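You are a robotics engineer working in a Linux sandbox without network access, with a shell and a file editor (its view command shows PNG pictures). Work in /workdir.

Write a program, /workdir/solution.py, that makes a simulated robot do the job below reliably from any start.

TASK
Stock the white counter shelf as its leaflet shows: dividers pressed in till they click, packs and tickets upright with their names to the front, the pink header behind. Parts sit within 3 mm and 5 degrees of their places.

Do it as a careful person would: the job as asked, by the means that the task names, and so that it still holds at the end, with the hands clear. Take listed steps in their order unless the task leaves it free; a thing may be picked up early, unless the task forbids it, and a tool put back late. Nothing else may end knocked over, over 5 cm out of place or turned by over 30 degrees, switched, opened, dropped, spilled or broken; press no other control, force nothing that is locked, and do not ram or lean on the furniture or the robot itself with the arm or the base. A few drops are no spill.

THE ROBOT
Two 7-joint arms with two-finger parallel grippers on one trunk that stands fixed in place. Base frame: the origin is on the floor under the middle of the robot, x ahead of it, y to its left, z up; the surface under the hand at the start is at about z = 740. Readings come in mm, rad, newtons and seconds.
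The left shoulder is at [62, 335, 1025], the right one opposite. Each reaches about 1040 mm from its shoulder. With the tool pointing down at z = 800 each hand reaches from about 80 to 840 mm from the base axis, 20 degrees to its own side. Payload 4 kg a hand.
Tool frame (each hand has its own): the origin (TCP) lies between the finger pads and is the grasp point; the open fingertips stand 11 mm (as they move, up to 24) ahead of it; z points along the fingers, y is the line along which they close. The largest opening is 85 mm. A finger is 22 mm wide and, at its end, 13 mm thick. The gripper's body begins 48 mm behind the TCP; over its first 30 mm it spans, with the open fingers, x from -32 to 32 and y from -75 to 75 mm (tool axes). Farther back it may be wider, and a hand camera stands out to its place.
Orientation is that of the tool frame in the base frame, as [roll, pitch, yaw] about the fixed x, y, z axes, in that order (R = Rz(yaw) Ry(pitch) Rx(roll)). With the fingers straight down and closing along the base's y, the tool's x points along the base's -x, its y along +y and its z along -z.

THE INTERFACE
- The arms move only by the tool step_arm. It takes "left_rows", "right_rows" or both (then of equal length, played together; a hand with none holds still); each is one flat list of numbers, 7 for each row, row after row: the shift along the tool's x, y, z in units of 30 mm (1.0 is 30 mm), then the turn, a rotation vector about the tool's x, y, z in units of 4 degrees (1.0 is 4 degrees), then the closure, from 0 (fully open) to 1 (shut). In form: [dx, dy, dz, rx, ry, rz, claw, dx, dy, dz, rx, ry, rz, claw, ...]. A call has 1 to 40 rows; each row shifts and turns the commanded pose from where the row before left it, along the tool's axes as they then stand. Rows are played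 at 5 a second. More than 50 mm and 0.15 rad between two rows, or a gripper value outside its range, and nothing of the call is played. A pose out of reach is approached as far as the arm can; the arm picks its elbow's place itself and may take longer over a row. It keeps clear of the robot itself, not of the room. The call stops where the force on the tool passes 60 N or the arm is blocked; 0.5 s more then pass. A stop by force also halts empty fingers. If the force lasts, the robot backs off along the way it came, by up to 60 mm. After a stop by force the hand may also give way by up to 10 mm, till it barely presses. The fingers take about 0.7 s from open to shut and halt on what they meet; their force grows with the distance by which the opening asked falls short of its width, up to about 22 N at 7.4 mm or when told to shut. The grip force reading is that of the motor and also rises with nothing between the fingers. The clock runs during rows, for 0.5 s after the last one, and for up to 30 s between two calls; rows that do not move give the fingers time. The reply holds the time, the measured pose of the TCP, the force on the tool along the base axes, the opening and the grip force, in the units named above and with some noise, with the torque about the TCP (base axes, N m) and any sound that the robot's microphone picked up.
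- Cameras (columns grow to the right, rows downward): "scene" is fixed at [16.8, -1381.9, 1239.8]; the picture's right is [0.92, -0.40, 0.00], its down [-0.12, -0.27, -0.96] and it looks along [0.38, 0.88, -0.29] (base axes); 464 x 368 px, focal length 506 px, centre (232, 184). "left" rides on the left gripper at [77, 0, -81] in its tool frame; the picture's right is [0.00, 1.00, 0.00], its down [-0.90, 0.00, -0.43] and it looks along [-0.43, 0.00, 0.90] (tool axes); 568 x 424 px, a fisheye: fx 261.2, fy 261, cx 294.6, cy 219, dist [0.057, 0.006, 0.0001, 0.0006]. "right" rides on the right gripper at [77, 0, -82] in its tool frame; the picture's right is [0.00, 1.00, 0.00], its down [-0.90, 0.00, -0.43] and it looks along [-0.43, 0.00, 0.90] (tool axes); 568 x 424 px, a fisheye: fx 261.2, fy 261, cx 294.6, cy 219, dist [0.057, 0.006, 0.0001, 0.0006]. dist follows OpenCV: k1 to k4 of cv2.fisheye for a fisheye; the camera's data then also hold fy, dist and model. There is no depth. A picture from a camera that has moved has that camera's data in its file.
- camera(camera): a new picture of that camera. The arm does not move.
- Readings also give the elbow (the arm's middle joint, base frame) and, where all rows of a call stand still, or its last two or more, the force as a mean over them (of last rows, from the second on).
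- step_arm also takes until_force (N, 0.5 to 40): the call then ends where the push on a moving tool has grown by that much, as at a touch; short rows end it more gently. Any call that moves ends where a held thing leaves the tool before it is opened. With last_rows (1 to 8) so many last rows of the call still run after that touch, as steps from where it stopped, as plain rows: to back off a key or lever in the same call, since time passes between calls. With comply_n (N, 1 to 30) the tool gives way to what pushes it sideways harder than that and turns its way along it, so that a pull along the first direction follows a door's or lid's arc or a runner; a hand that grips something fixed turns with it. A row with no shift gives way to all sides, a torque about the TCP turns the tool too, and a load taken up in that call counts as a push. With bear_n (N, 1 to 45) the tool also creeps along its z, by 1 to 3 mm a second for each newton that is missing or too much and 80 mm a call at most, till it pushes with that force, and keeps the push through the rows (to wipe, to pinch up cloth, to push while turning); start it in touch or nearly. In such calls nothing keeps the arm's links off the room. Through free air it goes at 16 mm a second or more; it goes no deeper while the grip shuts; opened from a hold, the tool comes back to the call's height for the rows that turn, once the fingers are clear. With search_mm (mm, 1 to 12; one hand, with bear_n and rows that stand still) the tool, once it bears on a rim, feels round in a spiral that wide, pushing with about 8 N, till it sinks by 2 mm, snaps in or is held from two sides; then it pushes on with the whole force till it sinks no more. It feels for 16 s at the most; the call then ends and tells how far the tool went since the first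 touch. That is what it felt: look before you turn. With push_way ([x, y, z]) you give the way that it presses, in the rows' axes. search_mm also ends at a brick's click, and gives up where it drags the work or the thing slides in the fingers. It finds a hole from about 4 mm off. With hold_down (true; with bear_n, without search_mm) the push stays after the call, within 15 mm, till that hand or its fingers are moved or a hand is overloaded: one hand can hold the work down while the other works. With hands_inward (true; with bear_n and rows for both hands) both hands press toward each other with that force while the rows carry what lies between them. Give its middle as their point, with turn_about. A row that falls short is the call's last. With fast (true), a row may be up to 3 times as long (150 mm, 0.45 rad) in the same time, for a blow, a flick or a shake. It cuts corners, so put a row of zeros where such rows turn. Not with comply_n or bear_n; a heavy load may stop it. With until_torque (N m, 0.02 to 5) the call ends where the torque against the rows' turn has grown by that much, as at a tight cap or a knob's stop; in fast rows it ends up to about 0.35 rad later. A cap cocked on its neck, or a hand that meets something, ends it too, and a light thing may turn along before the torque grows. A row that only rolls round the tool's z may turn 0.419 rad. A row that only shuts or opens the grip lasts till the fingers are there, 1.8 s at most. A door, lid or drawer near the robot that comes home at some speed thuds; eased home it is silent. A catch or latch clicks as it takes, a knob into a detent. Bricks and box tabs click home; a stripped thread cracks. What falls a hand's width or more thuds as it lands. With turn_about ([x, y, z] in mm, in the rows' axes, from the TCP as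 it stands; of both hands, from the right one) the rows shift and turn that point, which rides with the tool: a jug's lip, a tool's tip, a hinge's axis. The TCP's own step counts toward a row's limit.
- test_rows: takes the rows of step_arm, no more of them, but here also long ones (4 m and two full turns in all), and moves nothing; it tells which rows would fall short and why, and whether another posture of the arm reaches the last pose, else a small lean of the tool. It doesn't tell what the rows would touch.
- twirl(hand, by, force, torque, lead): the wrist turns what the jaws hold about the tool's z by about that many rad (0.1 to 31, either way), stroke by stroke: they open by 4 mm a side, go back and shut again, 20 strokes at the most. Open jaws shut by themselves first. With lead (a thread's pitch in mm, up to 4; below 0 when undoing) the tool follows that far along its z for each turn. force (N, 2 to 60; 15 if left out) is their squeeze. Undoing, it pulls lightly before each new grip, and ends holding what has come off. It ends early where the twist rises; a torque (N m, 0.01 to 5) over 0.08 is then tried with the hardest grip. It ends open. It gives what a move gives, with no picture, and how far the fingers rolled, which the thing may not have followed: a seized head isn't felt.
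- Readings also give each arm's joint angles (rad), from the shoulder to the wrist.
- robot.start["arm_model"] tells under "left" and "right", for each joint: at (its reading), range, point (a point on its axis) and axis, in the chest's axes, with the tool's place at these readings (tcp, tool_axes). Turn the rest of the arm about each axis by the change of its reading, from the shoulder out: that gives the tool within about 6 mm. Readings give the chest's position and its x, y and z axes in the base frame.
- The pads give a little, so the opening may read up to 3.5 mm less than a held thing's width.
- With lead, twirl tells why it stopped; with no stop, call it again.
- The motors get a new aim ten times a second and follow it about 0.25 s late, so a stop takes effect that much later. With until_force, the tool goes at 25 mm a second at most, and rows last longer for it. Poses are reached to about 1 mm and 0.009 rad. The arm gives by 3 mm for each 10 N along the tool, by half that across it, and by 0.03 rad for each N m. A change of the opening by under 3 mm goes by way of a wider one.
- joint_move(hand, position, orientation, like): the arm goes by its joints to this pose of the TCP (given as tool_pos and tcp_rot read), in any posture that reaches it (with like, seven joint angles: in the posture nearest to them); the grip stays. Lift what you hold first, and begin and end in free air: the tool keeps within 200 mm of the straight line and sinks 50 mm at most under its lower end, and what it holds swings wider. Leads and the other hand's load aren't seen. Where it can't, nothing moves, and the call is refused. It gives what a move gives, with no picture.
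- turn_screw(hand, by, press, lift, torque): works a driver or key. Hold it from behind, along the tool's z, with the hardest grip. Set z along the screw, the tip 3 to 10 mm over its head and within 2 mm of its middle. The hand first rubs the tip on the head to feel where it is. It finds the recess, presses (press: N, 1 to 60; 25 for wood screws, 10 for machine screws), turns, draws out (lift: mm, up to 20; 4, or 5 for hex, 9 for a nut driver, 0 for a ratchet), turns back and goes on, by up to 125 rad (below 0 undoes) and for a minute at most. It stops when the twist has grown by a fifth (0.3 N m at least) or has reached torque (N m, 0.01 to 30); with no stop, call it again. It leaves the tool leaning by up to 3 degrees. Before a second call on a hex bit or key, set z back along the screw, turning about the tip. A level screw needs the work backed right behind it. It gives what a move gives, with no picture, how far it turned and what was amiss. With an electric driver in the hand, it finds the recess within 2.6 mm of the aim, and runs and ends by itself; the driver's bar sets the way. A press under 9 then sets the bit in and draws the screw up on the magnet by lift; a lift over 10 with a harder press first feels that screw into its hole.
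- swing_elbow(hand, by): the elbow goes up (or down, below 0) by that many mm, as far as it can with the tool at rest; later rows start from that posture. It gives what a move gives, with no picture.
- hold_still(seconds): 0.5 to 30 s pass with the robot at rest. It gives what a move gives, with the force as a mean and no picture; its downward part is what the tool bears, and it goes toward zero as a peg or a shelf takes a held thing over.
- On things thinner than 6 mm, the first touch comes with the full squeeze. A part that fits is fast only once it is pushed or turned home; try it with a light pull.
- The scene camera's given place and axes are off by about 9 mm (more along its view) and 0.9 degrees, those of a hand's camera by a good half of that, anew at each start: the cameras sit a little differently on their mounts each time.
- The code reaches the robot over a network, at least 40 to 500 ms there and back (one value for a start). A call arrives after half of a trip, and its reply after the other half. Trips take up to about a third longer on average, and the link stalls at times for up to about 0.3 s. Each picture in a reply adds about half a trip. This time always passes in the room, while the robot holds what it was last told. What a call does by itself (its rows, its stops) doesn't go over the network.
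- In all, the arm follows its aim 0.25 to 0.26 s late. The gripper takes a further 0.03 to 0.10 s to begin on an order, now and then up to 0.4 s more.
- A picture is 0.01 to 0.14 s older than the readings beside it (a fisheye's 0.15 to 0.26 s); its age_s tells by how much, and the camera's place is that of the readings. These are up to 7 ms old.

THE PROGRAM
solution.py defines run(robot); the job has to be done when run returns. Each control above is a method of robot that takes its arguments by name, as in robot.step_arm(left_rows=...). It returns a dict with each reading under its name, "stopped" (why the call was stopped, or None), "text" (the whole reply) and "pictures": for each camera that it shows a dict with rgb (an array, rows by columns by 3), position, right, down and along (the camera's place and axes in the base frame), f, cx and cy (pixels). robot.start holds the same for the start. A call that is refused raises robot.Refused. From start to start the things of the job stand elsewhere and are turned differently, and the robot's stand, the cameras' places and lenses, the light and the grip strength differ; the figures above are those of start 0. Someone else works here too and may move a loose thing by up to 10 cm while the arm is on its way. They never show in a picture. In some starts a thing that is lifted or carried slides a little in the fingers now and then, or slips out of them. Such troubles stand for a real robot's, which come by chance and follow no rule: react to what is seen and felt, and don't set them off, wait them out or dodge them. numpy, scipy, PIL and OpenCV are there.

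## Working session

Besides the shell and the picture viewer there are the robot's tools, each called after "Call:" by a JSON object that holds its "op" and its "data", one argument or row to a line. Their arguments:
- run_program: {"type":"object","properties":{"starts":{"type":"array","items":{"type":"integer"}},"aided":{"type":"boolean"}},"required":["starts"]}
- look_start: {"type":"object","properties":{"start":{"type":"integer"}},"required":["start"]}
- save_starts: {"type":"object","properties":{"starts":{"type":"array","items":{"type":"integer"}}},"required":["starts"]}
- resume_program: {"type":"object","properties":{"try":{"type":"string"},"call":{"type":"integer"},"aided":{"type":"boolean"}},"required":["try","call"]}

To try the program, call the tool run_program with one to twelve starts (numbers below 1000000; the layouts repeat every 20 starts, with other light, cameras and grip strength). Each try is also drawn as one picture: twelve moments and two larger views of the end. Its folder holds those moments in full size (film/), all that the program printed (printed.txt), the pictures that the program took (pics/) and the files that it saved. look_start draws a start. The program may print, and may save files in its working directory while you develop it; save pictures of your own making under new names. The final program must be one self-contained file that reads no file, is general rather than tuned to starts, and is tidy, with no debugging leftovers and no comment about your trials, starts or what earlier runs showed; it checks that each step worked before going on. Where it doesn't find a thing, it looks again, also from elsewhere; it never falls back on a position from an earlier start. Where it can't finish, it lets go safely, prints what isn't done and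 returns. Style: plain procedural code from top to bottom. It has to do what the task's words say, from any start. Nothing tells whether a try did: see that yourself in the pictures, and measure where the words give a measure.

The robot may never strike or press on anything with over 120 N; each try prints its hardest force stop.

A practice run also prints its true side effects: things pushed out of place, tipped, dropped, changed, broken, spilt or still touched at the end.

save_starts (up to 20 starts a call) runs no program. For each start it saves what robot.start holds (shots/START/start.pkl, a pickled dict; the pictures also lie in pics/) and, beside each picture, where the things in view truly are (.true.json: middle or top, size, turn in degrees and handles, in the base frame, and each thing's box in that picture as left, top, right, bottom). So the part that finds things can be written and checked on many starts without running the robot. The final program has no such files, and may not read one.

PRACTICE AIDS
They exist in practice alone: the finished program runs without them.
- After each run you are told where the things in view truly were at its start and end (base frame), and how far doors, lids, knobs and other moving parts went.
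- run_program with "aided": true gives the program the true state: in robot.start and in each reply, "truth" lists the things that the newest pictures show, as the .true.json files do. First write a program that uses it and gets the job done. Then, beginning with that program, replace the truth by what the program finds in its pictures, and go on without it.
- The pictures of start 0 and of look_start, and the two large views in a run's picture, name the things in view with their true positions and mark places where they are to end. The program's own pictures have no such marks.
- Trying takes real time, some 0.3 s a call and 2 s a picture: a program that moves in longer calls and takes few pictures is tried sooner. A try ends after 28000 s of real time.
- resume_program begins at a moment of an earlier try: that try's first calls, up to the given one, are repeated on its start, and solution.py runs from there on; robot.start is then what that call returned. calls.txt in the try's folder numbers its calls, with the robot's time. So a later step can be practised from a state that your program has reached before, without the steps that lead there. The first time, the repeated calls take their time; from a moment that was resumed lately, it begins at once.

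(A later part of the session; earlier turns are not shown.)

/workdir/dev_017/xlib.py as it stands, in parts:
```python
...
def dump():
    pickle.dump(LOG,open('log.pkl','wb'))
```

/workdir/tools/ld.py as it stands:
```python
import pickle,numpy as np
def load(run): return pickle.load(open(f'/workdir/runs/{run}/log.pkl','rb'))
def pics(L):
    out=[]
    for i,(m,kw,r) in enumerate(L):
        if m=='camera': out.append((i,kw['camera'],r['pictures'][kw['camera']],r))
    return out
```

```bash
cd /workdir/tools; cat > small.py <<'EOF'
import sys,glob,os,pickle
from ld import *
def small(run):
    f=f'/workdir/runs/{run}/small.pkl'
    if not os.path.exists(f):
        L=load(run)
        pickle.dump([(m,kw,{k:v for k,v in r.items() if k!='pictures'}) for m,kw,r in L],open(f,'wb'))
    return pickle.load(open(f,'rb'))
def runs(prefix): return sorted((os.path.basename(d) for d in glob.glob(f'/workdir/runs/{prefix}_start*')),key=lambda s:int(s.split('start')[1]))
if __name__=='__main__':
    for r in runs(sys.argv[1]): print(r,len(small(r)))
EOF
python small.py 017; df -h /workdir | tail -1
cat > t25.py <<'EOF'
import re,ast,sys
from small import *
from scipy.spatial.transform import Rotation
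rows=[]
for run in runs(sys.argv[1]):
    L=small(run);out=[];sd=None
    for line in open(f'/workdir/runs/{run}/notes.txt'):
        m=re.match(r'\[(\d+)\] hover (\w+) pack (\[.*?\]) \S+ \S+ \S+ T(\[.*?\])',line)
        if m: hv=(ast.literal_eval(m[3]),ast.literal_eval(m[4]),m[2])
        m=re.match(r'\[(\d+)\] closed (\w+) pack (\w+)',line)
        if m: hand=m[3];ci=int(m[1])
        m=re.match(r'\[(\d+)\] set down True (\[.*?\])',line)
        if m: sd=(int(m[1]),ast.literal_eval(m[2]))
        m=re.match(r'\[(\d+)\] measure (\w+) pack (\[.*?\])',line)
        if m and sd:
            R=Rotation.from_euler('xyz',L[sd[0]][2]['right_tcp_rot']).as_matrix()
            s=np.sign(-R[1,0])  # tool x along shelf u
            e=ast.literal_eval(m[3])[0]-sd[1][0]
            out.append((m[2][:3],int(s),round(e*s,1),round(hv[0][0]*s,1),round(hv[1][0]*s,1)));rows.append((s,e*s,hv[0][0]*s,hv[1][0]*s,e));sd=None
    print(run,out)
r=np.array(rows);print(r.mean(0),r.std(0));print(np.corrcoef(r.T).round(2))
EOF
python t25.py 017
```

```text
017_start2 1345
017_start4 497
017_start7 554
017_start8 1060
017_start9 512
017_start10 498
017_start12 548
017_start15 598
017_start16 528
017_start18 774
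017_start19 501
017_start26 538
/dev/vda        252G  3.9G   78G   5% /
017_start2 [('whi', -1, np.float64(0.2), np.float64(0.0), np.float64(-0.8)), ('bla', 1, np.float64(-0.0), np.float64(-0.0), np.float64(0.2)), ('blu', 1, np.float64(-1.8), np.float64(0.4), np.float64(-0.9)), ('yel', 1, np.float64(-2.5), np.float64(-0.0), np.float64(-1.4)), ('blu', -1, np.float64(0.8), np.float64(0.2), np.float64(0.3)), ('bla', -1, np.float64(1.9), np.float64(-1.4), np.float64(1.1)), ('whi', -1, np.float64(0.3), np.float64(-1.4), np.float64(-0.2)), ('whi', -1, np.float64(-0.9), np.float64(0.6), np.float64(-0.7))]
017_start4 [('whi', -1, np.float64(0.0), np.float64(0.5), np.float64(0.5)), ('bla', 1, np.float64(0.4), np.float64(0.2), np.float64(-0.6)), ('yel', -1, np.float64(-0.6), np.float64(1.8), np.float64(-0.2)), ('blu', 1, np.float64(0.2), np.float64(0.6), np.float64(-0.3)), ('blu', -1, np.float64(-0.2), np.float64(-1.2), np.float64(0.7)), ('yel', -1, np.float64(-1.7), np.float64(0.3), np.float64(-1.0)), ('bla', 1, np.float64(1.8), np.float64(-1.2), np.float64(1.8)), ('whi', -1, np.float64(-0.2), np.float64(-1.0), np.float64(0.2))]
017_start7 [('whi', -1, np.float64(-1.6), np.float64(0.3), np.float64(-1.0)), ('yel', 1, np.float64(0.1), np.float64(0.6), np.float64(-0.5)), ('bla', -1, np.float64(0.2), np.float64(-0.0), np.float64(0.2)), ('blu', -1, np.float64(-2.0), np.float64(0.3), np.float64(-1.1)), ('yel', -1, np.float64(-1.6), np.float64(0.8), np.float64(-1.0)), ('blu', -1, np.float64(0.5), np.float64(-0.4), np.float64(1.0)), ('bla', 1, np.float64(2.7), np.float64(-1.2), np.float64(2.3)), ('bla', -1, np.float64(0.1), np.float64(-0.1), np.float64(0.7)), ('whi', -1, np.float64(-0.4), np.float64(0.5), np.float64(0.0))]
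017_start8 [('whi', -1, np.float64(0.2), np.float64(0.1), np.float64(-0.3)), ('bla', -1, np.float64(1.0), np.float64(-0.9), np.float64(1.2)), ('blu', -1, np.float64(0.5), np.float64(0.1), np.float64(0.1)), ('yel', -1, np.float64(0.1), np.float64(1.4), np.float64(-0.1)), ('blu', 1, np.float64(0.1), np.float64(-1.3), np.float64(0.3)), ('bla', 1, np.float64(-0.2), np.float64(-2.8), np.float64(1.0)), ('whi', -1, np.float64(0.3), np.float64(-1.8), np.float64(-0.2)), ('yel', -1, np.float64(0.1), np.float64(0.7), np.float64(-0.9))]
017_start9 [('whi', -1, np.float64(-0.3), np.float64(0.1), np.float64(-0.4)), ('bla', -1, np.float64(0.6), np.float64(-0.1), np.float64(-0.0)), ('yel', -1, np.float64(0.8), np.float64(0.8), np.float64(-0.4)), ('blu', 1, np.float64(-1.0), np.float64(-0.1), np.float64(0.3)), ('blu', -1, np.float64(-1.0), np.float64(0.8), np.float64(-0.0)), ('yel', -1, np.float64(0.9), np.float64(0.6), np.float64(0.1)), ('bla', 1, np.float64(-0.9), np.float64(0.1), np.float64(0.4)), ('whi', -1, np.float64(0.5), np.float64(1.3), np.float64(-0.4))]
017_start10 [('whi', -1, np.float64(-0.4), np.float64(0.2), np.float64(-1.0)), ('bla', 1, np.float64(-0.4), np.float64(0.5), np.float64(0.2)), ('blu', 1, np.float64(0.4), np.float64(0.2), np.float64(-0.4)), ('yel', -1, np.float64(-2.1), np.float64(0.2), np.float64(-0.9)), ('yel', -1, np.float64(-1.7), np.float64(0.3), np.float64(-0.8)), ('blu', -1, np.float64(-0.7), np.float64(0.0), np.float64(-0.7)), ('bla', 1, np.float64(1.0), np.float64(-2.4), np.float64(1.3)), ('whi', -1, np.float64(-0.7), np.float64(1.9), np.float64(-1.4))]
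017_start12 [('whi', -1, np.float64(-1.0), np.float64(0.8), np.float64(-1.0)), ('bla', -1, np.float64(0.7), np.float64(0.2), np.float64(-0.1)), ('yel', 1, np.float64(-0.9), np.float64(0.0), np.float64(-0.8)), ('blu', 1, np.float64(-0.7), np.float64(0.3), np.float64(0.2)), ('yel', -1, np.float64(1.7), np.float64(0.1), np.float64(0.4)), ('yel', -1, np.float64(-0.2), np.float64(0.5), np.float64(-1.7)), ('blu', -1, np.float64(-0.6), np.float64(1.6), np.float64(-0.9)), ('bla', 1, np.float64(-1.2), np.float64(0.7), np.float64(-0.1)), ('whi', -1, np.float64(0.0), np.float64(2.6), np.float64(-1.0))]
017_start15 [('whi', -1, np.float64(-0.5), np.float64(0.6), np.float64(-0.4)), ('bla', -1, np.float64(-0.0), np.float64(0.2), np.float64(0.0)), ('yel', -1, np.float64(-0.4), np.float64(2.7), np.float64(-0.3)), ('blu', -1, np.float64(-0.2), np.float64(0.4), np.float64(-0.5)), ('blu', 1, np.float64(0.0), np.float64(1.8), np.float64(-0.4)), ('yel', -1, np.float64(-0.4), np.float64(0.2), np.float64(-0.1)), ('bla', 1, np.float64(-0.6), np.float64(2.4), np.float64(-0.2)), ('whi', -1, np.float64(0.0), np.float64(1.7), np.float64(-0.4))]
017_start16 [('whi', -1, np.float64(0.3), np.float64(0.5), np.float64(-0.8)), ('blu', -1, np.float64(-0.3), np.float64(0.4), np.float64(-0.5)), ('yel', -1, np.float64(0.0), np.float64(2.2), np.float64(-0.4)), ('bla', 1, np.float64(0.7), np.float64(-0.7), np.float64(0.3)), ('blu', -1, np.float64(-0.1), np.float64(-0.9), np.float64(-0.8)), ('yel', -1, np.float64(-1.9), np.float64(1.0), np.float64(-1.1)), ('yel', -1, np.float64(-0.6), np.float64(0.7), np.float64(-0.2)), ('whi', -1, np.float64(-0.4), np.float64(-0.3), np.float64(-0.6)), ('bla', 1, np.float64(0.4), np.float64(-1.9), np.float64(0.5))]
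017_start18 [('whi', -1, np.float64(0.6), np.float64(0.4), np.float64(-0.8)), ('yel', -1, np.float64(1.0), np.float64(0.8), np.float64(0.1)), ('bla', 1, np.float64(-0.2), np.float64(0.0), np.float64(0.8)), ('blu', 1, np.float64(-0.7), np.float64(0.3), np.float64(0.9)), ('blu', -1, np.float64(-0.3), np.float64(-0.7), np.float64(-0.6)), ('yel', -1, np.float64(2.1), np.float64(0.2), np.float64(-0.2)), ('yel', -1, np.float64(0.4), np.float64(-0.5), np.float64(-0.0)), ('whi', -1, np.float64(0.8), np.float64(0.9), np.float64(-0.9))]
017_start19 [('whi', 1, np.float64(-1.0), np.float64(0.4), np.float64(0.9)), ('bla', 1, np.float64(-0.0), np.float64(0.3), np.float64(0.5)), ('blu', 1, np.float64(-0.4), np.float64(0.6), np.float64(0.4)), ('yel', -1, np.float64(-0.2), np.float64(0.4), np.float64(-0.5)), ('yel', -1, np.float64(0.6), np.float64(0.8), np.float64(0.3)), ('blu', -1, np.float64(-0.5), np.float64(1.2), np.float64(-1.5)), ('bla', -1, np.float64(1.6), np.float64(-1.9), np.float64(0.6)), ('whi', 1, np.float64(-1.5), np.float64(0.3), np.float64(-0.6))]
017_start26 [('whi', 1, np.float64(-0.0), np.float64(-0.2), np.float64(0.3)), ('bla', 1, np.float64(1.1), np.float64(-0.2), np.float64(0.6)), ('yel', -1, np.float64(-1.5), np.float64(-1.3), np.float64(-0.1)), ('blu', 1, np.float64(-0.4), np.float64(-0.3), np.float64(-0.2)), ('blu', -1, np.float64(0.1), np.float64(-1.7), np.float64(1.0)), ('yel', -1, np.float64(-1.3), np.float64(0.1), np.float64(-0.7)), ('bla', 1, np.float64(0.7), np.float64(-1.8), np.float64(0.7)), ('whi', -1, np.float64(-0.1), np.float64(-0.9), np.float64(0.6))]
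[-0.35353535 -0.12737374  0.1430303  -0.13131313  0.03181818] [0.93542116 0.93390089 1.01899381 0.72566883 0.94200985]
[[ 1.   -0.02 -0.19  0.35 -0.13]
 [-0.02  1.   -0.29  0.57 -0.25]
 [-0.19 -0.29  1.   -0.53 -0.01]
 [ 0.35  0.57 -0.53  1.   -0.1 ]
 [-0.13 -0.25 -0.01 -0.1   1.  ]]
```

```bash
cd /workdir/tools; cat > h2.py <<'EOF'
import sys
from small import *
def show(run,a,b,h):
    L=small(run)
    for i in range(a,b):
        m,kw,r=L[i]
        if m=='camera': print(i,'cam',kw['camera']);continue
        print(i,m,{k:(len(v)//7 if k.endswith('rows') else v) for k,v in kw.items()},r.get(h+'_tool_pos'),r.get(h+'_tcp_rot'),r.get(h+'_joint angles'),r.get('stopped'),[l[:200] for l in r.get('text','').split('\n') if not l.startswith(('t:','left','right','chest','taken','stops so'))])
if __name__=='__main__': show(sys.argv[1],int(sys.argv[2]),int(sys.argv[3]),sys.argv[4])
EOF
python h2.py 017_start18 369 403 left | cut -c1-330; grep -v "^\[[0-9]*\] fits" ../runs/017_start18/notes.txt | cut -c1-200 | awk '/^\[401\]/{f=1} f' | grep -v "match\|neighbours" | head -60
```

```text
369 step_arm {'right_rows': 40} [329.4, 430.2, 1020.2] [-3.138, 0.003, -2.183] [0.977, 0.569, 1.998, 1.99, 2.621, -1.429, 0.209] stopped in row 32 (right hand): the held thing left the tool; the commanded pose is now the measured one ['stopped in row 32 (right hand): the held thing left the tool; the commanded pose is now the me
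370 step_arm {'right_rows': 2} [329.4, 430.2, 1020.2] [-3.138, 0.003, -2.183] [0.977, 0.569, 1.998, 1.99, 2.621, -1.429, 0.209] None []
371 step_arm {'right_rows': 2} [329.4, 430.2, 1020.2] [-3.138, 0.003, -2.183] [0.977, 0.569, 1.998, 1.99, 2.621, -1.429, 0.209] None []
372 step_arm {'right_rows': 6} [329.5, 430.2, 1020.2] [-3.138, 0.003, -2.183] [0.977, 0.569, 1.998, 1.99, 2.621, -1.429, 0.209] None []
373 step_arm {'right_rows': 2} [329.4, 430.2, 1020.2] [-3.138, 0.003, -2.183] [0.977, 0.569, 1.998, 1.99, 2.621, -1.429, 0.209] None []
374 step_arm {'right_rows': 15} [329.4, 430.2, 1020.2] [-3.14, 0.003, -2.183] [0.977, 0.569, 1.998, 1.99, 2.621, -1.429, 0.209] None []
375 cam right
376 step_arm {'right_rows': 21} [329.4, 430.2, 1020.2] [-3.138, 0.003, -2.183] [0.977, 0.569, 1.998, 1.99, 2.621, -1.429, 0.209] None []
377 cam right
378 step_arm {'right_rows': 21} [329.5, 430.2, 1020.2] [-3.138, 0.003, -2.183] [0.977, 0.569, 1.998, 1.99, 2.621, -1.429, 0.209] None []
379 cam right
380 step_arm {'right_rows': 21} [329.5, 430.2, 1020.2] [-3.138, 0.003, -2.183] [0.977, 0.569, 1.998, 1.99, 2.621, -1.429, 0.209] None []
381 cam right
382 step_arm {'right_rows': 27} [329.4, 430.3, 1020.2] [-3.14, 0.003, -2.183] [0.977, 0.569, 1.998, 1.99, 2.621, -1.429, 0.209] None []
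383 step_arm {'left_rows': 2} [329.4, 430.3, 1020.2] [-3.14, 0.003, -2.183] [0.977, 0.569, 1.998, 1.99, 2.621, -1.429, 0.209] None []
384 step_arm {'left_rows': 14} [294.4, 321.8, 882.0] [-3.14, 0.001, -2.325] [1.204, 0.733, 1.841, 2.417, 2.339, -1.117, 0.333] None []
385 cam left
386 step_arm {'left_rows': 21} [338.3, 322.1, 882.2] [-3.14, 0.004, -0.758] [1.011, 1.129, 1.991, 2.297, 2.173, -1.56, -1.005] None []
387 cam left
388 step_arm {'left_rows': 23} [343.9, 365.8, 869.8] [3.135, 0.003, 0.822] [0.789, 1.253, 2.03, 2.297, 2.11, -1.688, -2.351] None []
389 cam left
390 step_arm {'left_rows': 25} [315.1, 365.5, 878.4] [3.138, -0.005, 1.857] [0.623, 1.503, 2.37, 2.358, 2.239, -2.04, -3.07] None []
391 step_arm {'left_rows': 3} [315.2, 365.0, 880.2] [3.138, -0.005, 1.855] [0.623, 1.497, 2.37, 2.354, 2.243, -2.039, -3.07] None []
392 step_arm {'left_rows': 40} [329.6, 430.3, 1020.0] [-3.136, -0.004, -2.176] [1.182, 0.297, 1.902, 1.988, 2.841, -1.269, -0.138] None []
393 step_arm {'right_rows': 2} [329.6, 430.3, 1020.0] [-3.136, -0.004, -2.176] [1.182, 0.297, 1.902, 1.988, 2.841, -1.269, -0.138] None []
394 step_arm {'right_rows': 27} [329.6, 430.3, 1020.0] [-3.136, -0.004, -2.176] [1.182, 0.297, 1.902, 1.988, 2.841, -1.269, -0.138] None []
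395 cam right
396 step_arm {'right_rows': 21} [329.6, 430.3, 1020.0] [-3.136, -0.004, -2.176] [1.182, 0.297, 1.902, 1.988, 2.841, -1.269, -0.138] None []
397 cam right
398 step_arm {'right_rows': 21} [329.7, 430.2, 1020.0] [-3.136, -0.004, -2.176] [1.182, 0.297, 1.902, 1.988, 2.841, -1.269, -0.138] None []
399 cam right
400 step_arm {'right_rows': 21} [329.6, 430.3, 1020.0] [-3.136, -0.004, -2.176] [1.182, 0.297, 1.902, 1.988, 2.841, -1.269, -0.138] None []
401 cam right
402 step_arm {'right_rows': 35} [329.7, 430.2, 1020.0] [-3.136, -0.004, -2.176] [1.18, 0.298, 1.902, 1.988, 2.841, -1.269, -0.138] None []
[401] again black pack [323.4, 343.59, 764.24] 155.19 79.38 0.58 T[-0.8, 2.3, -0.0] y6 t90
[410] MISHAP the left hand fell short
[421] again black pack [323.36, 343.55, 764.43] 155.77 79.1 0.57 T[-0.8, 2.4, -0.1] y5 t90
[430] MISHAP the left hand fell short
[433] hover white pack [0.47, -0.18, 0.0] 0.07 0.79 0.79 T[0.2, -1.7, 0.2] y0 t0
[435] closed white pack left [-0.25, -0.43, 0.15] 43.6 [-0.6, 0.2, 0.4]
[435] route white pack [503.97, 298.91] 40.0 40.0 40.0
[440] set down True [-0.06, -0.15, 0.2] T[-0.0, -0.7, 0.2] y0 t0
[446] hover white pack [-0.91, 0.5, -0.0] 0.21 0.84 0.83 T[0.9, -1.0, 0.3] y0 t0
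[451] closed white pack right [-0.19, -0.18, 0.05] 43.8 [0.0, 0.3, 0.5]
[451] route white pack [393.79, 106.66] 40.0 40.0 40.0
[458] set down True [-0.04, 0.65, 4.9] T[0.8, 0.2, 0.2] y-1 t1
[465] pushed white pack False [-0.54, -0.09, 0.14] T[0.8, 0.2, 0.2] y0 t0
[470] shelf check [0.01, 0.08] 0.05 0.93
[470] measure white pack [-0.82, -0.39, 0.0] [0.0, 0.0, -0.16] 0.8 TRUE T[0.8, 0.2, 0.2] y0 t0
[479] again black pack [323.48, 343.71, 764.29] 155.09 79.36 0.56 T[-0.8, 2.3, 0.1] y6 t90
[488] MISHAP the left hand fell short
[499] again black pack [323.72, 343.37, 764.57] 159.05 79.0 0.6 T[-0.4, 2.6, -0.2] y2 t90
[508] MISHAP the left hand fell short
[519] again black pack [323.49, 343.47, 764.8] 157.12 78.96 0.59 T[-0.7, 2.8, -0.3] y4 t90
[528] MISHAP the left hand fell short
[539] again black pack [323.66, 343.58, 764.27] 158.31 79.11 0.58 T[-0.5, 2.3, 0.0] y3 t90
[548] MISHAP the left hand fell short
[559] again black pack [323.31, 343.66, 764.82] 155.81 78.83 0.59 T[-0.9, 2.8, -0.1] y5 t90
[568] MISHAP the left hand fell short
[579] again black pack [323.5, 343.54, 764.54] 156.91 79.2 0.58 T[-0.7, 2.6, -0.1] y4 t90
[588] MISHAP the left hand fell short
[599] again black pack [323.5, 343.68, 764.51] 156.41 79.08 0.58 T[-0.7, 2.5, 0.0] y5 t90
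[608] MISHAP the left hand fell short
[619] again black pack [323.62, 343.68, 764.53] 156.19 79.2 0.57 T[-0.6, 2.6, 0.0] y5 t90
[628] MISHAP the left hand fell short
[632] hover blue ticket [0.7, -0.18, 0.0] 0.18 1.0 0.69 T[-0.1, 0.6, 0.0] y-1 t0
[634] closed blue ticket right [0.49, -0.14, 0.2] 55.8 [-0.6, 0.1, 0.8]
[634] route blue ticket [423.2, -145.7] 40.0 46.0 46.0
[640] mouth blue ticket 0 0 10.6 [-0.3, 0.7, 10.6] [-0.5, 0.1, 0.6] T[-0.6, 1.3, 10.0] y-1 t0
[641]    >> stopped in row 3 (right hand): it sank and bears again, or is held from two sides; the com ['the right tool went since the first touch: [-0.3, -0.6, -10.1]']
[641]   then 0.4 [0.34, 0.27, 0.39] T[0.3, 0.3, 0.0] y-1 t0
[648] shelf check [-0.12, -0.17] -0.09 0.95
[648] measure blue ticket [-0.28, 0.26, -0.0] [-1.02, 0.0, 0.25] 0.9200000166893005 TRUE T[0.6, 0.6, 0.0] y-0 t0
[652] hover white ticket [1.18, 0.23, 0.0] -0.27 0.98 0.47 T[-0.3, 0.4, 0.0] y-0 t0
[656] closed white ticket right [-0.2, 0.23, 0.4] 56.0 [0.2, 0.5, -0.2]
[656] route white ticket [423.2, 32.43] 40.0 46.0 46.0
[664] mouth white ticket 0 0 9.9 [0.31, 1.15, 9.9] [-0.3, -0.5, 0.9] T[0.6, 1.2, 10.0] y1 t0
[665]    >> stopped in row 3 (right hand): it sank and bears again, or is held from two sides; the com ['the right tool went since the first touch: [-0.2, -0.1, -9.6]']
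[665]   then 0.3 [0.33, 0.79, 0.3] T[0.6, 1.2, 0.0] y-0 t0
[672] shelf check [-0.36, 0.3] 0.1 0.83
[672] measure white ticket [0.04, 0.28, -0.0] [-0.85, 0.0, 0.1] 0.9300000071525574 TRUE T[0.8, 1.1, 0.0] y-1 t0
[676] hover black ticket [0.43, 0.32, 0.0] 0.55 0.82 0.47 T[0.6, 0.5, 0.0] y-0 t0
[680] closed black ticket right [0.07, -0.3, -0.5] 56.0 [-0.2, -0.1, -0.2]
[680] route black ticket [423.2, -219.93] 40.0 46.0 46.0
[687] mouth black ticket 0 0 0.6 [1.08, 0.32, 0.61] [-0.9, -0.5, 0.0] T[0.8, 0.2, 0.0] y0 t0
[687]   then 0.6 [1.08, 0.32, 0.61] T[0.8, 0.2, 0.0] y0 t0
[694] shelf check [0.12, -0.23] -0.03 0.92
[694] measure black ticket [0.4, 0.13, -0.0] [-0.82, -0.0, 0.27] 0.9100000262260437 TRUE T[0.7, 0.5, 0.0] y0 t0
[698] hover yellow ticket [-0.16, 0.43, 0.0] 0.77 0.87 0.49 T[0.6, 0.5, 0.0] y-0 t0
[700] closed yellow ticket right [0.12, -0.09, 0.4] 55.9 [0.2, -1.2, 0.6]
[700] route yellow ticket [423.2, -41.79] 40.0 46.0 46.0
[713] mouth yellow ticket 0 0 11.7 [-0.86, 0.49, 11.7] [-0.1, 0.6, 0.4] T[-1.3, 1.4, 11.0] y-1 t0
[714]    >> stopped in row 3 (right hand): it sank and bears again, or is held from two sides; the com ['the right tool went since the first touch: [-0.6, -2.7, -11.0]']
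[714]   then 0.4 [1.56, 0.23, 0.39] T[1.7, 0.4, 0.0] y0 t0
```

```bash
cd /workdir/tools; grep -n "yellow" ../runs/017_start16/notes.txt | grep -v match | cut -c1-200; python - <<'EOF'
from small import *
L=small('017_start16');last=None
for i,(m,kw,r) in enumerate(L):
    c=sorted((t['centre'],t['yaw']) for t in r.get('truth',[]) if t['name'].startswith('yellow travel') and t['centre'][2]>790 and t['centre'][0]<545)
    if c and c!=last and i>330: print(i,m,c,r.get('right_tool_pos'),r.get('right_ft_force'));last=c
EOF
```

```text
77:[207] hover yellow pack [-2.17, 0.96, 0.0] 0.15 0.85 0.76 T[0.4, -0.3, 0.2] y0 t0
78:[211] closed yellow pack right [-0.03, 0.27, -0.05] 43.7 [-0.8, -0.5, 0.0]
79:[211] route yellow pack [391.72, 193.45] 40.0 40.0 40.0
81:[225] pushed yellow pack False [-0.13, -0.15, -0.68] T[1.1, 0.0, 0.2] y0 t0
84:[230] measure yellow pack [0.68, -1.04, 0.0] [0.0, 0.0, -0.09] 0.79 TRUE T[1.0, -0.1, 0.2] y0 t0
101:[288] hover yellow pack [-1.03, 0.05, 0.0] 0.89 0.8 0.77 T[1.1, -0.3, 0.2] y-0 t0
102:[291] closed yellow pack right [0.23, 0.23, 0.25] 43.2 [-0.2, -0.3, 0.4]
103:[291] route yellow pack [377.11, -283.23] 40.0 40.0 40.0
105:[309] pushed yellow pack False [0.27, -0.2, 0.02] T[2.0, -0.0, 0.2] y0 t0
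108:[314] measure yellow pack [2.41, -1.12, 0.0] [0.0, 0.0, -0.0] 0.8 TRUE T[1.9, 0.2, 0.2] y0 t0
109:[317] hover yellow pack [-0.69, 0.32, 0.0] -0.04 0.8 0.74 T[0.2, 1.0, 0.2] y0 t0
110:[323] closed yellow pack right [0.11, 0.07, -0.55] 43.2 [-0.1, 0.5, -0.2]
111:[323] route yellow pack [406.34, -15.1] 109.5 46.0 46.0
113:[339] pushed yellow pack False [-0.94, -0.03, 0.42] T[0.9, 0.2, 0.2] y0 t0
116:[344] measure yellow pack [1.04, -0.88, 0.0] [0.0, 0.0, 0.02] 0.79 TRUE T[1.1, 0.1, 0.2] y0 t0
165:[475] hover yellow ticket [-0.85, 0.02, 0.0] 0.44 0.87 0.68 T[0.4, 0.4, 0.0] y-0 t0
166:[480] closed yellow ticket right [-0.62, -0.16, -0.2] 55.9 [0.1, -0.8, 0.0]
167:[480] route yellow ticket [406.34, 14.69] 40.0 46.0 46.0
168:[486] mouth yellow ticket 0 0 -0.3 [-0.78, 0.44, -0.3] [0.9, 0.1, -0.3] T[-1.2, 0.9, 0.0] y0 t0
172:[492] measure yellow ticket [-0.5, 0.3, -0.0] [-0.89, 0.0, 0.13] 0.949999988079071 TRUE T[-1.0, 1.2, 0.0] y0 t0
186:[522] measure yellow pack [0.98, -0.49, 0.0] [0.0, 0.0, 0.35] 0.86 TRUE T[1.1, 0.6, 0.2] y0 t0
194:[522] measure yellow pack [-0.74, 2.82, 0.0] [0.0, 0.0, 2.53] 0.94 TRUE T[-0.2, 3.6, 0.2] y2 t0
209:[526] measure yellow ticket [-0.56, 0.01, -0.0] [-0.11, -0.0, 0.19] 0.8100000023841858 TRUE T[-0.9, 0.6, 0.0] y0 t0
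331 step_arm [([462.0, -8.0, 796.0], -90.0), ([529.0, -7.0, 796.0], -88.0)] [461.5, -7.6, 833.3] [0.5, 0.9, 0.9]
338 step_arm [([465.0, -8.0, 796.0], -90.0), ([529.0, -7.0, 796.0], -88.0)] [425.6, -7.3, 797.1] [0.0, -0.2, -0.3]
339 step_arm [([468.0, -8.0, 796.0], -90.0), ([529.0, -7.0, 796.0], -88.0)] [427.9, -6.2, 797.4] [-0.3, -0.3, -0.1]
```

```bash
cd /workdir/tools; python - <<'EOF'
from small import *
np.set_printoptions(suppress=True,linewidth=200,precision=2)
for run in runs('017'):
    L=small(run)
    for h in('left','right'):
        J=np.array([r[h+'_joint angles'] for m,kw,r in L[3:] if h+'_joint angles' in r])
        print(run,h,J.min(0),J.max(0))
L=small('017_start18')
last=None
for i,(m,kw,r) in enumerate(L[:150]):
    if 'left_rows' in kw or m=='joint_move' and kw['hand']=='left':
        if m!='test_rows': print(i,m,r['left_tool_pos'],r['left_tcp_rot'],r['left_joint angles'],r['left_elbow'])
print(L[0][2]['arm_model']['left'])
EOF
```

```text
017_start2 left [-0.13 -0.05 -0.43  1.32 -0.81  0.87 -1.41] [1.02 0.99 1.03 1.98 0.29 1.24 2.57]
017_start2 right [-1.4   0.   -1.76  0.39 -0.56  0.02 -2.47] [1.11 1.21 0.69 2.46 1.1  1.75 2.71]
017_start4 left [-0.13 -0.04 -0.43  0.99 -0.91  0.96 -1.39] [0.98 1.05 1.12 1.98 0.3  1.35 2.53]
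017_start4 right [-1.44  0.13 -1.48  0.46 -0.5   0.12 -1.97] [1.15 1.28 0.64 2.2  0.91 1.52 2.58]
017_start7 left [-0.09 -0.04 -0.4   1.29 -0.93  0.96 -1.55] [1.13 1.07 1.14 1.98 0.3  1.32 2.52]
017_start7 right [-1.41  0.   -1.37  0.45 -0.43 -0.11 -2.26] [1.12 1.25 0.62 2.48 0.88 1.52 2.73]
017_start8 left [-0.12 -0.05 -0.42  1.03 -0.87  0.95 -1.43] [0.99 0.97 1.08 1.99 0.3  1.33 2.52]
017_start8 right [-1.17  0.14 -1.15  0.63 -0.67  0.06 -2.26] [1.2  1.2  0.99 2.33 0.87 1.42 2.69]
017_start9 left [-0.11 -0.06 -0.4   1.3  -0.62  0.91 -1.59] [1.17 0.91 1.02 1.99 0.3  1.24 2.53]
017_start9 right [-0.88  0.06 -0.79  0.43 -0.83 -0.1  -2.61] [1.44 1.22 1.18 2.47 0.52 1.51 2.71]
017_start10 left [-0.12 -0.04 -0.41  1.33 -0.75  0.83 -1.49] [1.09 0.83 1.02 1.98 0.3  1.24 2.52]
017_start10 right [-1.45  0.02 -1.67  0.47 -0.33 -0.07 -2.55] [1.17 1.28 0.63 2.47 1.04 1.54 2.69]
017_start12 left [-0.22 -0.03 -0.39  0.39 -0.55  1.05 -1.72] [0.9  1.24 0.81 1.98 0.33 1.56 2.56]
017_start12 right [-1.31  0.14 -1.11  0.38 -0.63  0.11 -1.97] [1.19 1.25 1.29 2.15 0.77 1.67 2.65]
017_start15 left [-0.13 -0.04 -0.42  1.34 -0.59  0.62 -1.5 ] [1.14 0.69 1.05 2.15 0.3  1.24 2.52]
017_start15 right [-1.15  0.02 -1.05  0.56 -0.42 -0.07 -2.18] [1.22 1.21 0.62 2.48 0.74 1.46 2.71]
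017_start16 left [-0.08 -0.04 -0.39  1.36 -0.52  0.69 -1.4 ] [1.03 0.87 1.05 1.99 0.27 1.24 2.57]
017_start16 right [-1.45  0.   -1.43  0.68 -0.33 -0.02 -2.32] [1.16 1.21 0.6  2.45 0.88 1.43 2.71]
017_start18 left [-0.1  -0.04 -0.41  1.26 -0.57 -2.05 -3.07] [1.26 1.51 2.38 2.42 2.85 1.24 2.54]
017_start18 right [-1.43  0.07 -2.15  0.39 -1.26  0.09 -2.8 ] [1.21 1.35 0.8  2.48 1.5  2.   2.67]
017_start19 left [-0.08 -0.04 -0.4   1.17 -0.52  1.   -1.73] [1.2  0.83 0.93 1.98 0.32 1.24 2.52]
017_start19 right [-0.67  0.12 -0.52  0.75 -1.04 -0.17 -2.44] [1.67 1.13 1.15 2.49 0.34 1.4  2.81]
017_start26 left [-0.13 -0.05 -0.42  0.73 -0.88  0.75 -1.43] [0.92 1.1  1.   1.99 0.3  1.49 2.53]
017_start26 right [-1.4   0.14 -1.29  0.46 -0.63  0.19 -1.92] [1.1  1.26 0.75 2.15 0.87 1.6  2.62]
1 joint_move [449.6, 250.2, 1019.8] [-3.142, 0.002, -2.787] [-0.099, 0.269, -0.387, 1.656, 0.108, 1.237, 2.478] [166.4, 346.5, 1431.7]
6 step_arm [505.2, 19.5, 890.4] [3.14, -0.002, -2.974] [0.377, 0.733, -0.415, 1.367, 0.305, 1.108, 2.138] [322.0, 233.0, 1338.2]
8 step_arm [505.3, 40.0, 899.7] [-3.141, -0.005, -1.573] [0.536, 0.653, -0.061, 1.417, 0.037, 1.07, 0.97] [283.1, 205.7, 1357.9]
10 step_arm [454.1, 59.2, 910.9] [-3.14, 0.002, 0.005] [0.827, 0.541, 0.351, 1.613, -0.208, 1.028, -0.421] [213.3, 174.8, 1385.2]
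12 step_arm [329.6, 430.7, 1019.9] [-3.138, 0.0, -2.183] [0.023, -0.023, 0.382, 1.97, 0.007, 1.19, 2.539] [54.6, 336.4, 1447.6]
24 step_arm [515.6, 314.8, 940.0] [3.138, 0.004, -1.567] [0.286, 0.461, 0.372, 1.644, -0.182, 1.075, 1.703] [243.1, 283.0, 1400.2]
26 step_arm [604.2, 223.9, 939.2] [-3.142, 0.0, -2.621] [0.239, 0.661, 0.089, 1.26, -0.058, 1.222, 2.473] [312.9, 272.3, 1356.8]
28 step_arm [454.8, 243.8, 940.2] [-3.142, 0.002, -2.621] [0.276, 0.339, 0.084, 1.81, -0.031, 0.993, 2.442] [196.0, 295.5, 1422.2]
30 step_arm [474.7, 143.7, 939.6] [3.14, 0.0, 1.571] [1.082, 0.614, 1.061, 1.669, -0.569, 1.203, -1.457] [185.2, 115.6, 1364.9]
31 step_arm [474.7, 143.7, 939.6] [3.14, 0.0, 1.571] [1.082, 0.614, 1.061, 1.669, -0.569, 1.203, -1.457] [185.2, 115.6, 1364.9]
33 step_arm [329.8, 430.3, 1020.6] [-3.14, -0.004, -2.18] [0.38, -0.037, 0.73, 1.976, 0.023, 1.196, 2.52] [53.9, 341.1, 1445.8]
107 step_arm [329.8, 430.3, 1020.6] [-3.14, -0.004, -2.18] [0.379, -0.037, 0.728, 1.974, 0.023, 1.196, 2.52] [53.9, 341.1, 1445.8]
108 step_arm [413.5, -124.8, 796.3] [-3.138, 0.0, -0.033] [1.14, 0.908, 0.44, 1.342, -0.412, 0.984, -0.586] [202.1, 28.6, 1281.8]
110 step_arm [416.0, -125.5, 757.9] [3.142, 0.0, -0.025] [1.124, 0.967, 0.417, 1.353, -0.435, 0.913, -0.578] [217.4, 18.2, 1261.4]
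111 step_arm [416.0, -125.5, 757.9] [3.142, -0.002, -0.025] [1.124, 0.965, 0.417, 1.354, -0.435, 0.909, -0.578] [211.6, 17.9, 1264.4]
112 step_arm [416.2, -124.0, 760.6] [3.142, -0.004, -0.024] [1.124, 0.96, 0.417, 1.36, -0.431, 0.911, -0.576] [215.3, 22.0, 1265.2]
113 step_arm [459.7, -22.0, 857.7] [3.138, -0.002, -0.024] [0.981, 0.731, 0.45, 1.482, -0.353, 1.007, -0.417] [221.2, 96.2, 1336.8]
115 step_arm [399.9, -13.3, 859.1] [-2.555, -0.005, -2.353] [1.045, 0.459, 0.339, 2.278, 0.745, -0.223, 0.787] [159.0, 170.8, 1399.6]
116 step_arm [379.7, -10.4, 859.5] [-2.365, 0.0, -3.133] [0.557, 0.592, 0.255, 2.21, 1.553, -0.85, 1.052] [262.0, 207.3, 1372.1]
123 step_arm [379.4, -10.1, 859.5] [-2.361, -0.003, -3.135] [0.552, 0.593, 0.253, 2.208, 1.557, -0.855, 1.054] [263.7, 211.1, 1374.6]
124 step_arm [379.1, 45.4, 916.3] [-2.362, -0.001, -3.141] [0.45, 0.424, 0.319, 2.213, 1.836, -0.942, 0.887] [218.3, 258.5, 1406.7]
125 step_arm [329.5, 430.2, 1020.2] [-3.138, 0.003, -2.183] [0.976, 0.571, 1.998, 1.99, 2.62, -1.431, 0.213] [201.4, 147.5, 1376.5]
{'at': [-0.28257, 0.49201, -0.86499, 1.42279, 0.37385, 1.39644, 2.55377], 'range': [[-3.05433, 3.05433], [-2.19911, 2.19911], [-3.05433, 3.05433], [0.03491, 2.53073], [-3.05433, 3.05433], [-2.04204, 2.04204], [-3.05433, 3.05433]], 'point': [[60.0, 330.0, -128.4], [58.5, 335.2, 0.0], [152.2, 369.0, 185.4], [244.6, 391.5, 373.2], [412.6, 272.6, 339.4], [499.3, 214.6, 321.0], [499.3, 214.5, 153.6]], 'axis': [[0.0, 0.0, -1.0], [-0.2789, 0.9603, 0.0], [0.4536, 0.1317, 0.8814], [0.4634, 0.81, -0.3595], [0.8198, -0.5458, -0.1731], [0.5542, 0.8324, 0.0001], [0.0004, -0.0001, -1.0]], 'slides': [False, False, False, False, False, False, False], 'tcp': [499.3, 214.5, 11.5], 'tool_axes': [[-1.0, -0.0004, -0.0004], [-0.0004, 1.0, -0.0001], [0.0004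, -0.0001, -1.0]]}
```

```bash
cd /workdir/tools; cat t24.py; cat t18.py; cat ed.py; cat ../dev/x9.py
```

```text
"""offline survey on recorded views"""
from lib import *
import time
M=module(ALL);N=[];M.note=lambda *a:N.append(a)
for run in sys.argv[1:]:
    M.parts.clear()
    L,V,S=state(M,run)
    P=[p for p in (tpart(M,t) for t in all_truth(L[:59])) if p]
    W=V[10:27];areas=[W[:4],W[4:8],W[8:11],W[11:14],W[14:17]]
    assert [v['hand'] for v in W[3:5]]==['left','right']
    out=[];t0=time.time()
    for kind,colour in M.STOCK:
        part={'kind':kind,'colour':colour,'place':None,'hand':None,'done':False}
        m,part['pose']=M.find_standing(part,areas,0)
        c=[x for x in P if x['kind']==kind and (x['colour']==colour or kind=='ticket')]
        D=min([M.inv(x['pose'])@part['pose'] for x in c],key=lambda D:np.linalg.norm(D[:3,3]))
        e=np.linalg.norm(D[:2,3]);h=M.heading(D);h=(h+90)%180-90 if kind in('divider','header') else h
        out.append('%s%s%.0f'%(colour[:2],kind[0].upper(),100*m)+(' !%.1f/%.0f'%(e,h) if e>2.5 or abs(h)>3.5 else ''))
        M.parts.append(part);M.fixtures.extend(M.rack_for(part,part['pose']))
    M.read_cards(areas)
    ok=all(p['colour']==min([x for x in P if x['kind']=='ticket'],key=lambda x:M.apart(x['pose'],p['pose'])[0])['colour'] for p in M.parts if p['kind']=='ticket')
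    print(run,' '.join(out),'tickets',ok,round(time.time()-t0),flush=True)
    pickle.dump([{k:v for k,v in p.items()} for p in M.parts],open(f'/workdir/runs/{run}/parts.pkl','wb'))
"""find_near on recorded look_around views"""
from lib import *
import time
M=module(ALL);N=[];M.note=lambda *a:N.append(a)
CASES={'015_start0':[83,105,133,290,325],'015_start11':[89,174,279],'015_start13':[81,127,248],'015_start17':[85,157,204],'015_start2':[82,97,144],'015_start6':[83,134]}
if len(sys.argv)>1: CASES={k:v for k,v in CASES.items() if k in sys.argv[1:]}
for run,ix in CASES.items():
    L,V,S=state(M,run)
    fx=list(M.fixtures)
    start=[p for p in (tpart(M,t) for t in all_truth(L[:62])) if p]
    for i in ix:
        vs=[v for v in V if v['i']<=i][-4:]
        kind='pack' if i==248 else 'divider'
        now=[t for v in vs for t in v['truth']]
        mid=np.mean([M.apply(v['tool'],[-30,0,0]) for v in vs],0)[:2]
        line=[l for l in open(f'/workdir/runs/{run}/notes.txt') if l.startswith(f'[{i}] again')][0]
        P={}
        for t in now:
            p=tpart(M,t)
            if p and not (p['kind']==kind and np.linalg.norm(p['pose'][:2,3]-mid)<40): P[t['name'],tuple(np.round(np.array(t['centre'])/3))]=p
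        M.parts[:]=list(P.values())
        # the divider that truth does not list: from the notes
        import re,ast
        ds=[ast.literal_eval(m[1])+[float(m[2])] for l in open(f'/workdir/runs/{run}/notes.txt') for m in [re.match(r'\[(?:5\d|6\d)\] match divider False (\[.*?\]) (\S+)',l)] if m][:3]
        for d in ds:
            if all(np.linalg.norm(p['pose'][:2,3]-d[:2])>8 for p in M.parts) and np.linalg.norm(d[:2]-mid)>40 and sum(p['kind']=='divider' for p in M.parts)<2+(kind=='pack'):
                M.parts.append(dict(kind='divider',colour='black',pose=M.shift(*d[:3])@M.turn('z',d[3]),place=None,hand=None))
        M.fixtures[:]=fx
        for p in start: M.fixtures.extend(M.rack_for(p,p['pose']))
        mm=np.array([t['pose'][:3,3] for t in start+[M.shelf]]);M.work_area[:]=M.box(mm[:,0].min()+20,S[0,3]+70,mm[:,1].min(),mm[:,1].max(),740,740)
        part=dict(kind=kind,colour='white' if kind=='pack' else 'black',place=(96,0,37),hand=None,pose=M.shift(*mid,800))
        N.clear();t0=time.time()
        m,T=M.find_near(part,vs,mid,130)
        t=min([t for t in now if kind in t['name']],key=lambda t:np.linalg.norm(T[:3,3]-t['centre']))
        print(run,i,'match %.2f'%m,T[:3,3].round(1),'h %.1f t %.1f'%(M.heading(T),M.tilt(T)),'| true',t['centre'],t['yaw'],t['tilt'],'|',[(round(float(n[6]),2),round(float(n[7]),2),round(float(n[5]),1)) for n in N],round(time.time()-t0))
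    M.fixtures[:]=fx[:1]
def sub(f,a,b,n=1):
    s=open(f).read(); assert s.count(a)>=1,(f,a); assert n==0 or s.count(a)==n,(f,a,s.count(a)); open(f,'w').write(s.replace(a,b))
def between(f,a,b,new):
    """replace from the start of a up to the start of b"""
    s=open(f).read(); i=s.index(a); j=s.index(b,i+1) if b else len(s); open(f,'w').write(s[:i]+new+s[j:])
p1,p2,p3,p4,p5=['/workdir/dev/'+n+'.py' for n in('p1_base','p2_see','p3_room','p4_find','p5_job')]


# dev: deliberate releases to practise the recovery
_carry = carry
_topple = set()
def carry(part, goal):
    kind = part['kind']
    if kind not in _topple or part['hand'] != 'right':
        return _carry(part, goal)
    _topple.discard(kind)
    rng = np.random.default_rng(int(shelf['pose'][0, 3]))
    hand = 'right'
    for G in free_poses(part, 'right')[int(rng.integers(0, 12)):]:
        G = shift(z=28) @ G
        sign = rng.choice([-1, 1])
        tip = turn('y', 40 * sign) if kind == 'divider' else turn('x', (46 if kind == 'pack' else 35) * sign)
        T = G @ tip @ inv(part['held'])
        if reaches(hand, G @ inv(part['held']), T, shift(z=50) @ T) and room_for(part['width'] + 25, [T], all_but(part)) > 5 and can_move(hand, G @ inv(part['held']), T, shift(z=50) @ T):
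            break
    _carry(part, G)
    move(hand, T)
    set_opening(hand, part['width'] + 25)
    note('RELEASED', name(part))
    move(hand, shift(z=50) @ tool(hand))
    raise Mishap('released')

_put_in_slot = put_in_slot
def spiral_in_slot(part):
    kind, hand, seat = part['kind'], part['hand'], nearest_seat(part, part['goal'])
    middle, rim = seat @ inv(part['held']), RIM[kind]
    back, right = shelf['pose'][:3, 1], shelf['pose'][:3, 0]
    carry(part, shift(z=rim + 19) @ seat)
    a = np.random.default_rng(int(seat[1, 3] % 1000)).uniform(0, 6.28)
    aim = shift(*1.6 * np.cos(a) * right + 1.6 * np.sin(a) * back) @ middle
    settle(hand, shift(z=rim + 3) @ aim)
    note('spiral from', (inv(shelf['pose']) @ tool(hand) @ part['held'])[:3, 3] - part['place'], truth_error(part, seat))
    r = robot.step_arm(right_rows=rows_through(hand, [tool(hand)] * 3), bear_n=4, search_mm=4)
    take(r)
    gap = (tool(hand) - middle)[2, 3]
    note('spiral', name(part), gap, (inv(shelf['pose']) @ tool(hand) @ part['held'])[:3, 3] - part['place'], truth_error(part, seat), r['text'].split('chest axes')[1].split('\n', 1)[1])
    if gap > 5:
        move(hand, shift(z=8) @ tool(hand))
        return _put_in_slot(part)
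    let_go(part)
    part['pose'] = seat

def run(the_robot):
    global robot, put_in_slot
    robot = the_robot
    reading.update(robot.start)
    survey()
    group = int(robot.start['right_tool_pos'][0] * 10) % 2
    note('GROUP', group)
    if group == 0:
        _topple.update(['divider', 'pack'])
        stock('divider')
        part = min([p for p in parts if p['kind'] == 'pack'], key=lambda p: norm(apply(inv(shelf['pose']), p['pose'][:3, 3]) - [60, -160, 0]))
        part.update(place=places_of(part)[0])
        put_in(part)
    else:
        tickets = sorted([p for p in parts if p['kind'] == 'ticket'], key=lambda p: p['pose'][1, 3])
        for i, part in enumerate(tickets):
            put_in_slot = spiral_in_slot if i in (0, 2) else _put_in_slot
            if i == 3: _topple.add('ticket')
            part.update(place=places_of(part)[0])
            put_in(part)
        put_in_slot = _put_in_slot
        _topple.add('header')
        part = [p for p in parts if p['kind'] == 'header'][0]
        part.update(place=places_of(part)[0])
        put_in(part)
    print([(name(p), p['done']) for p in parts if p['place']])
```

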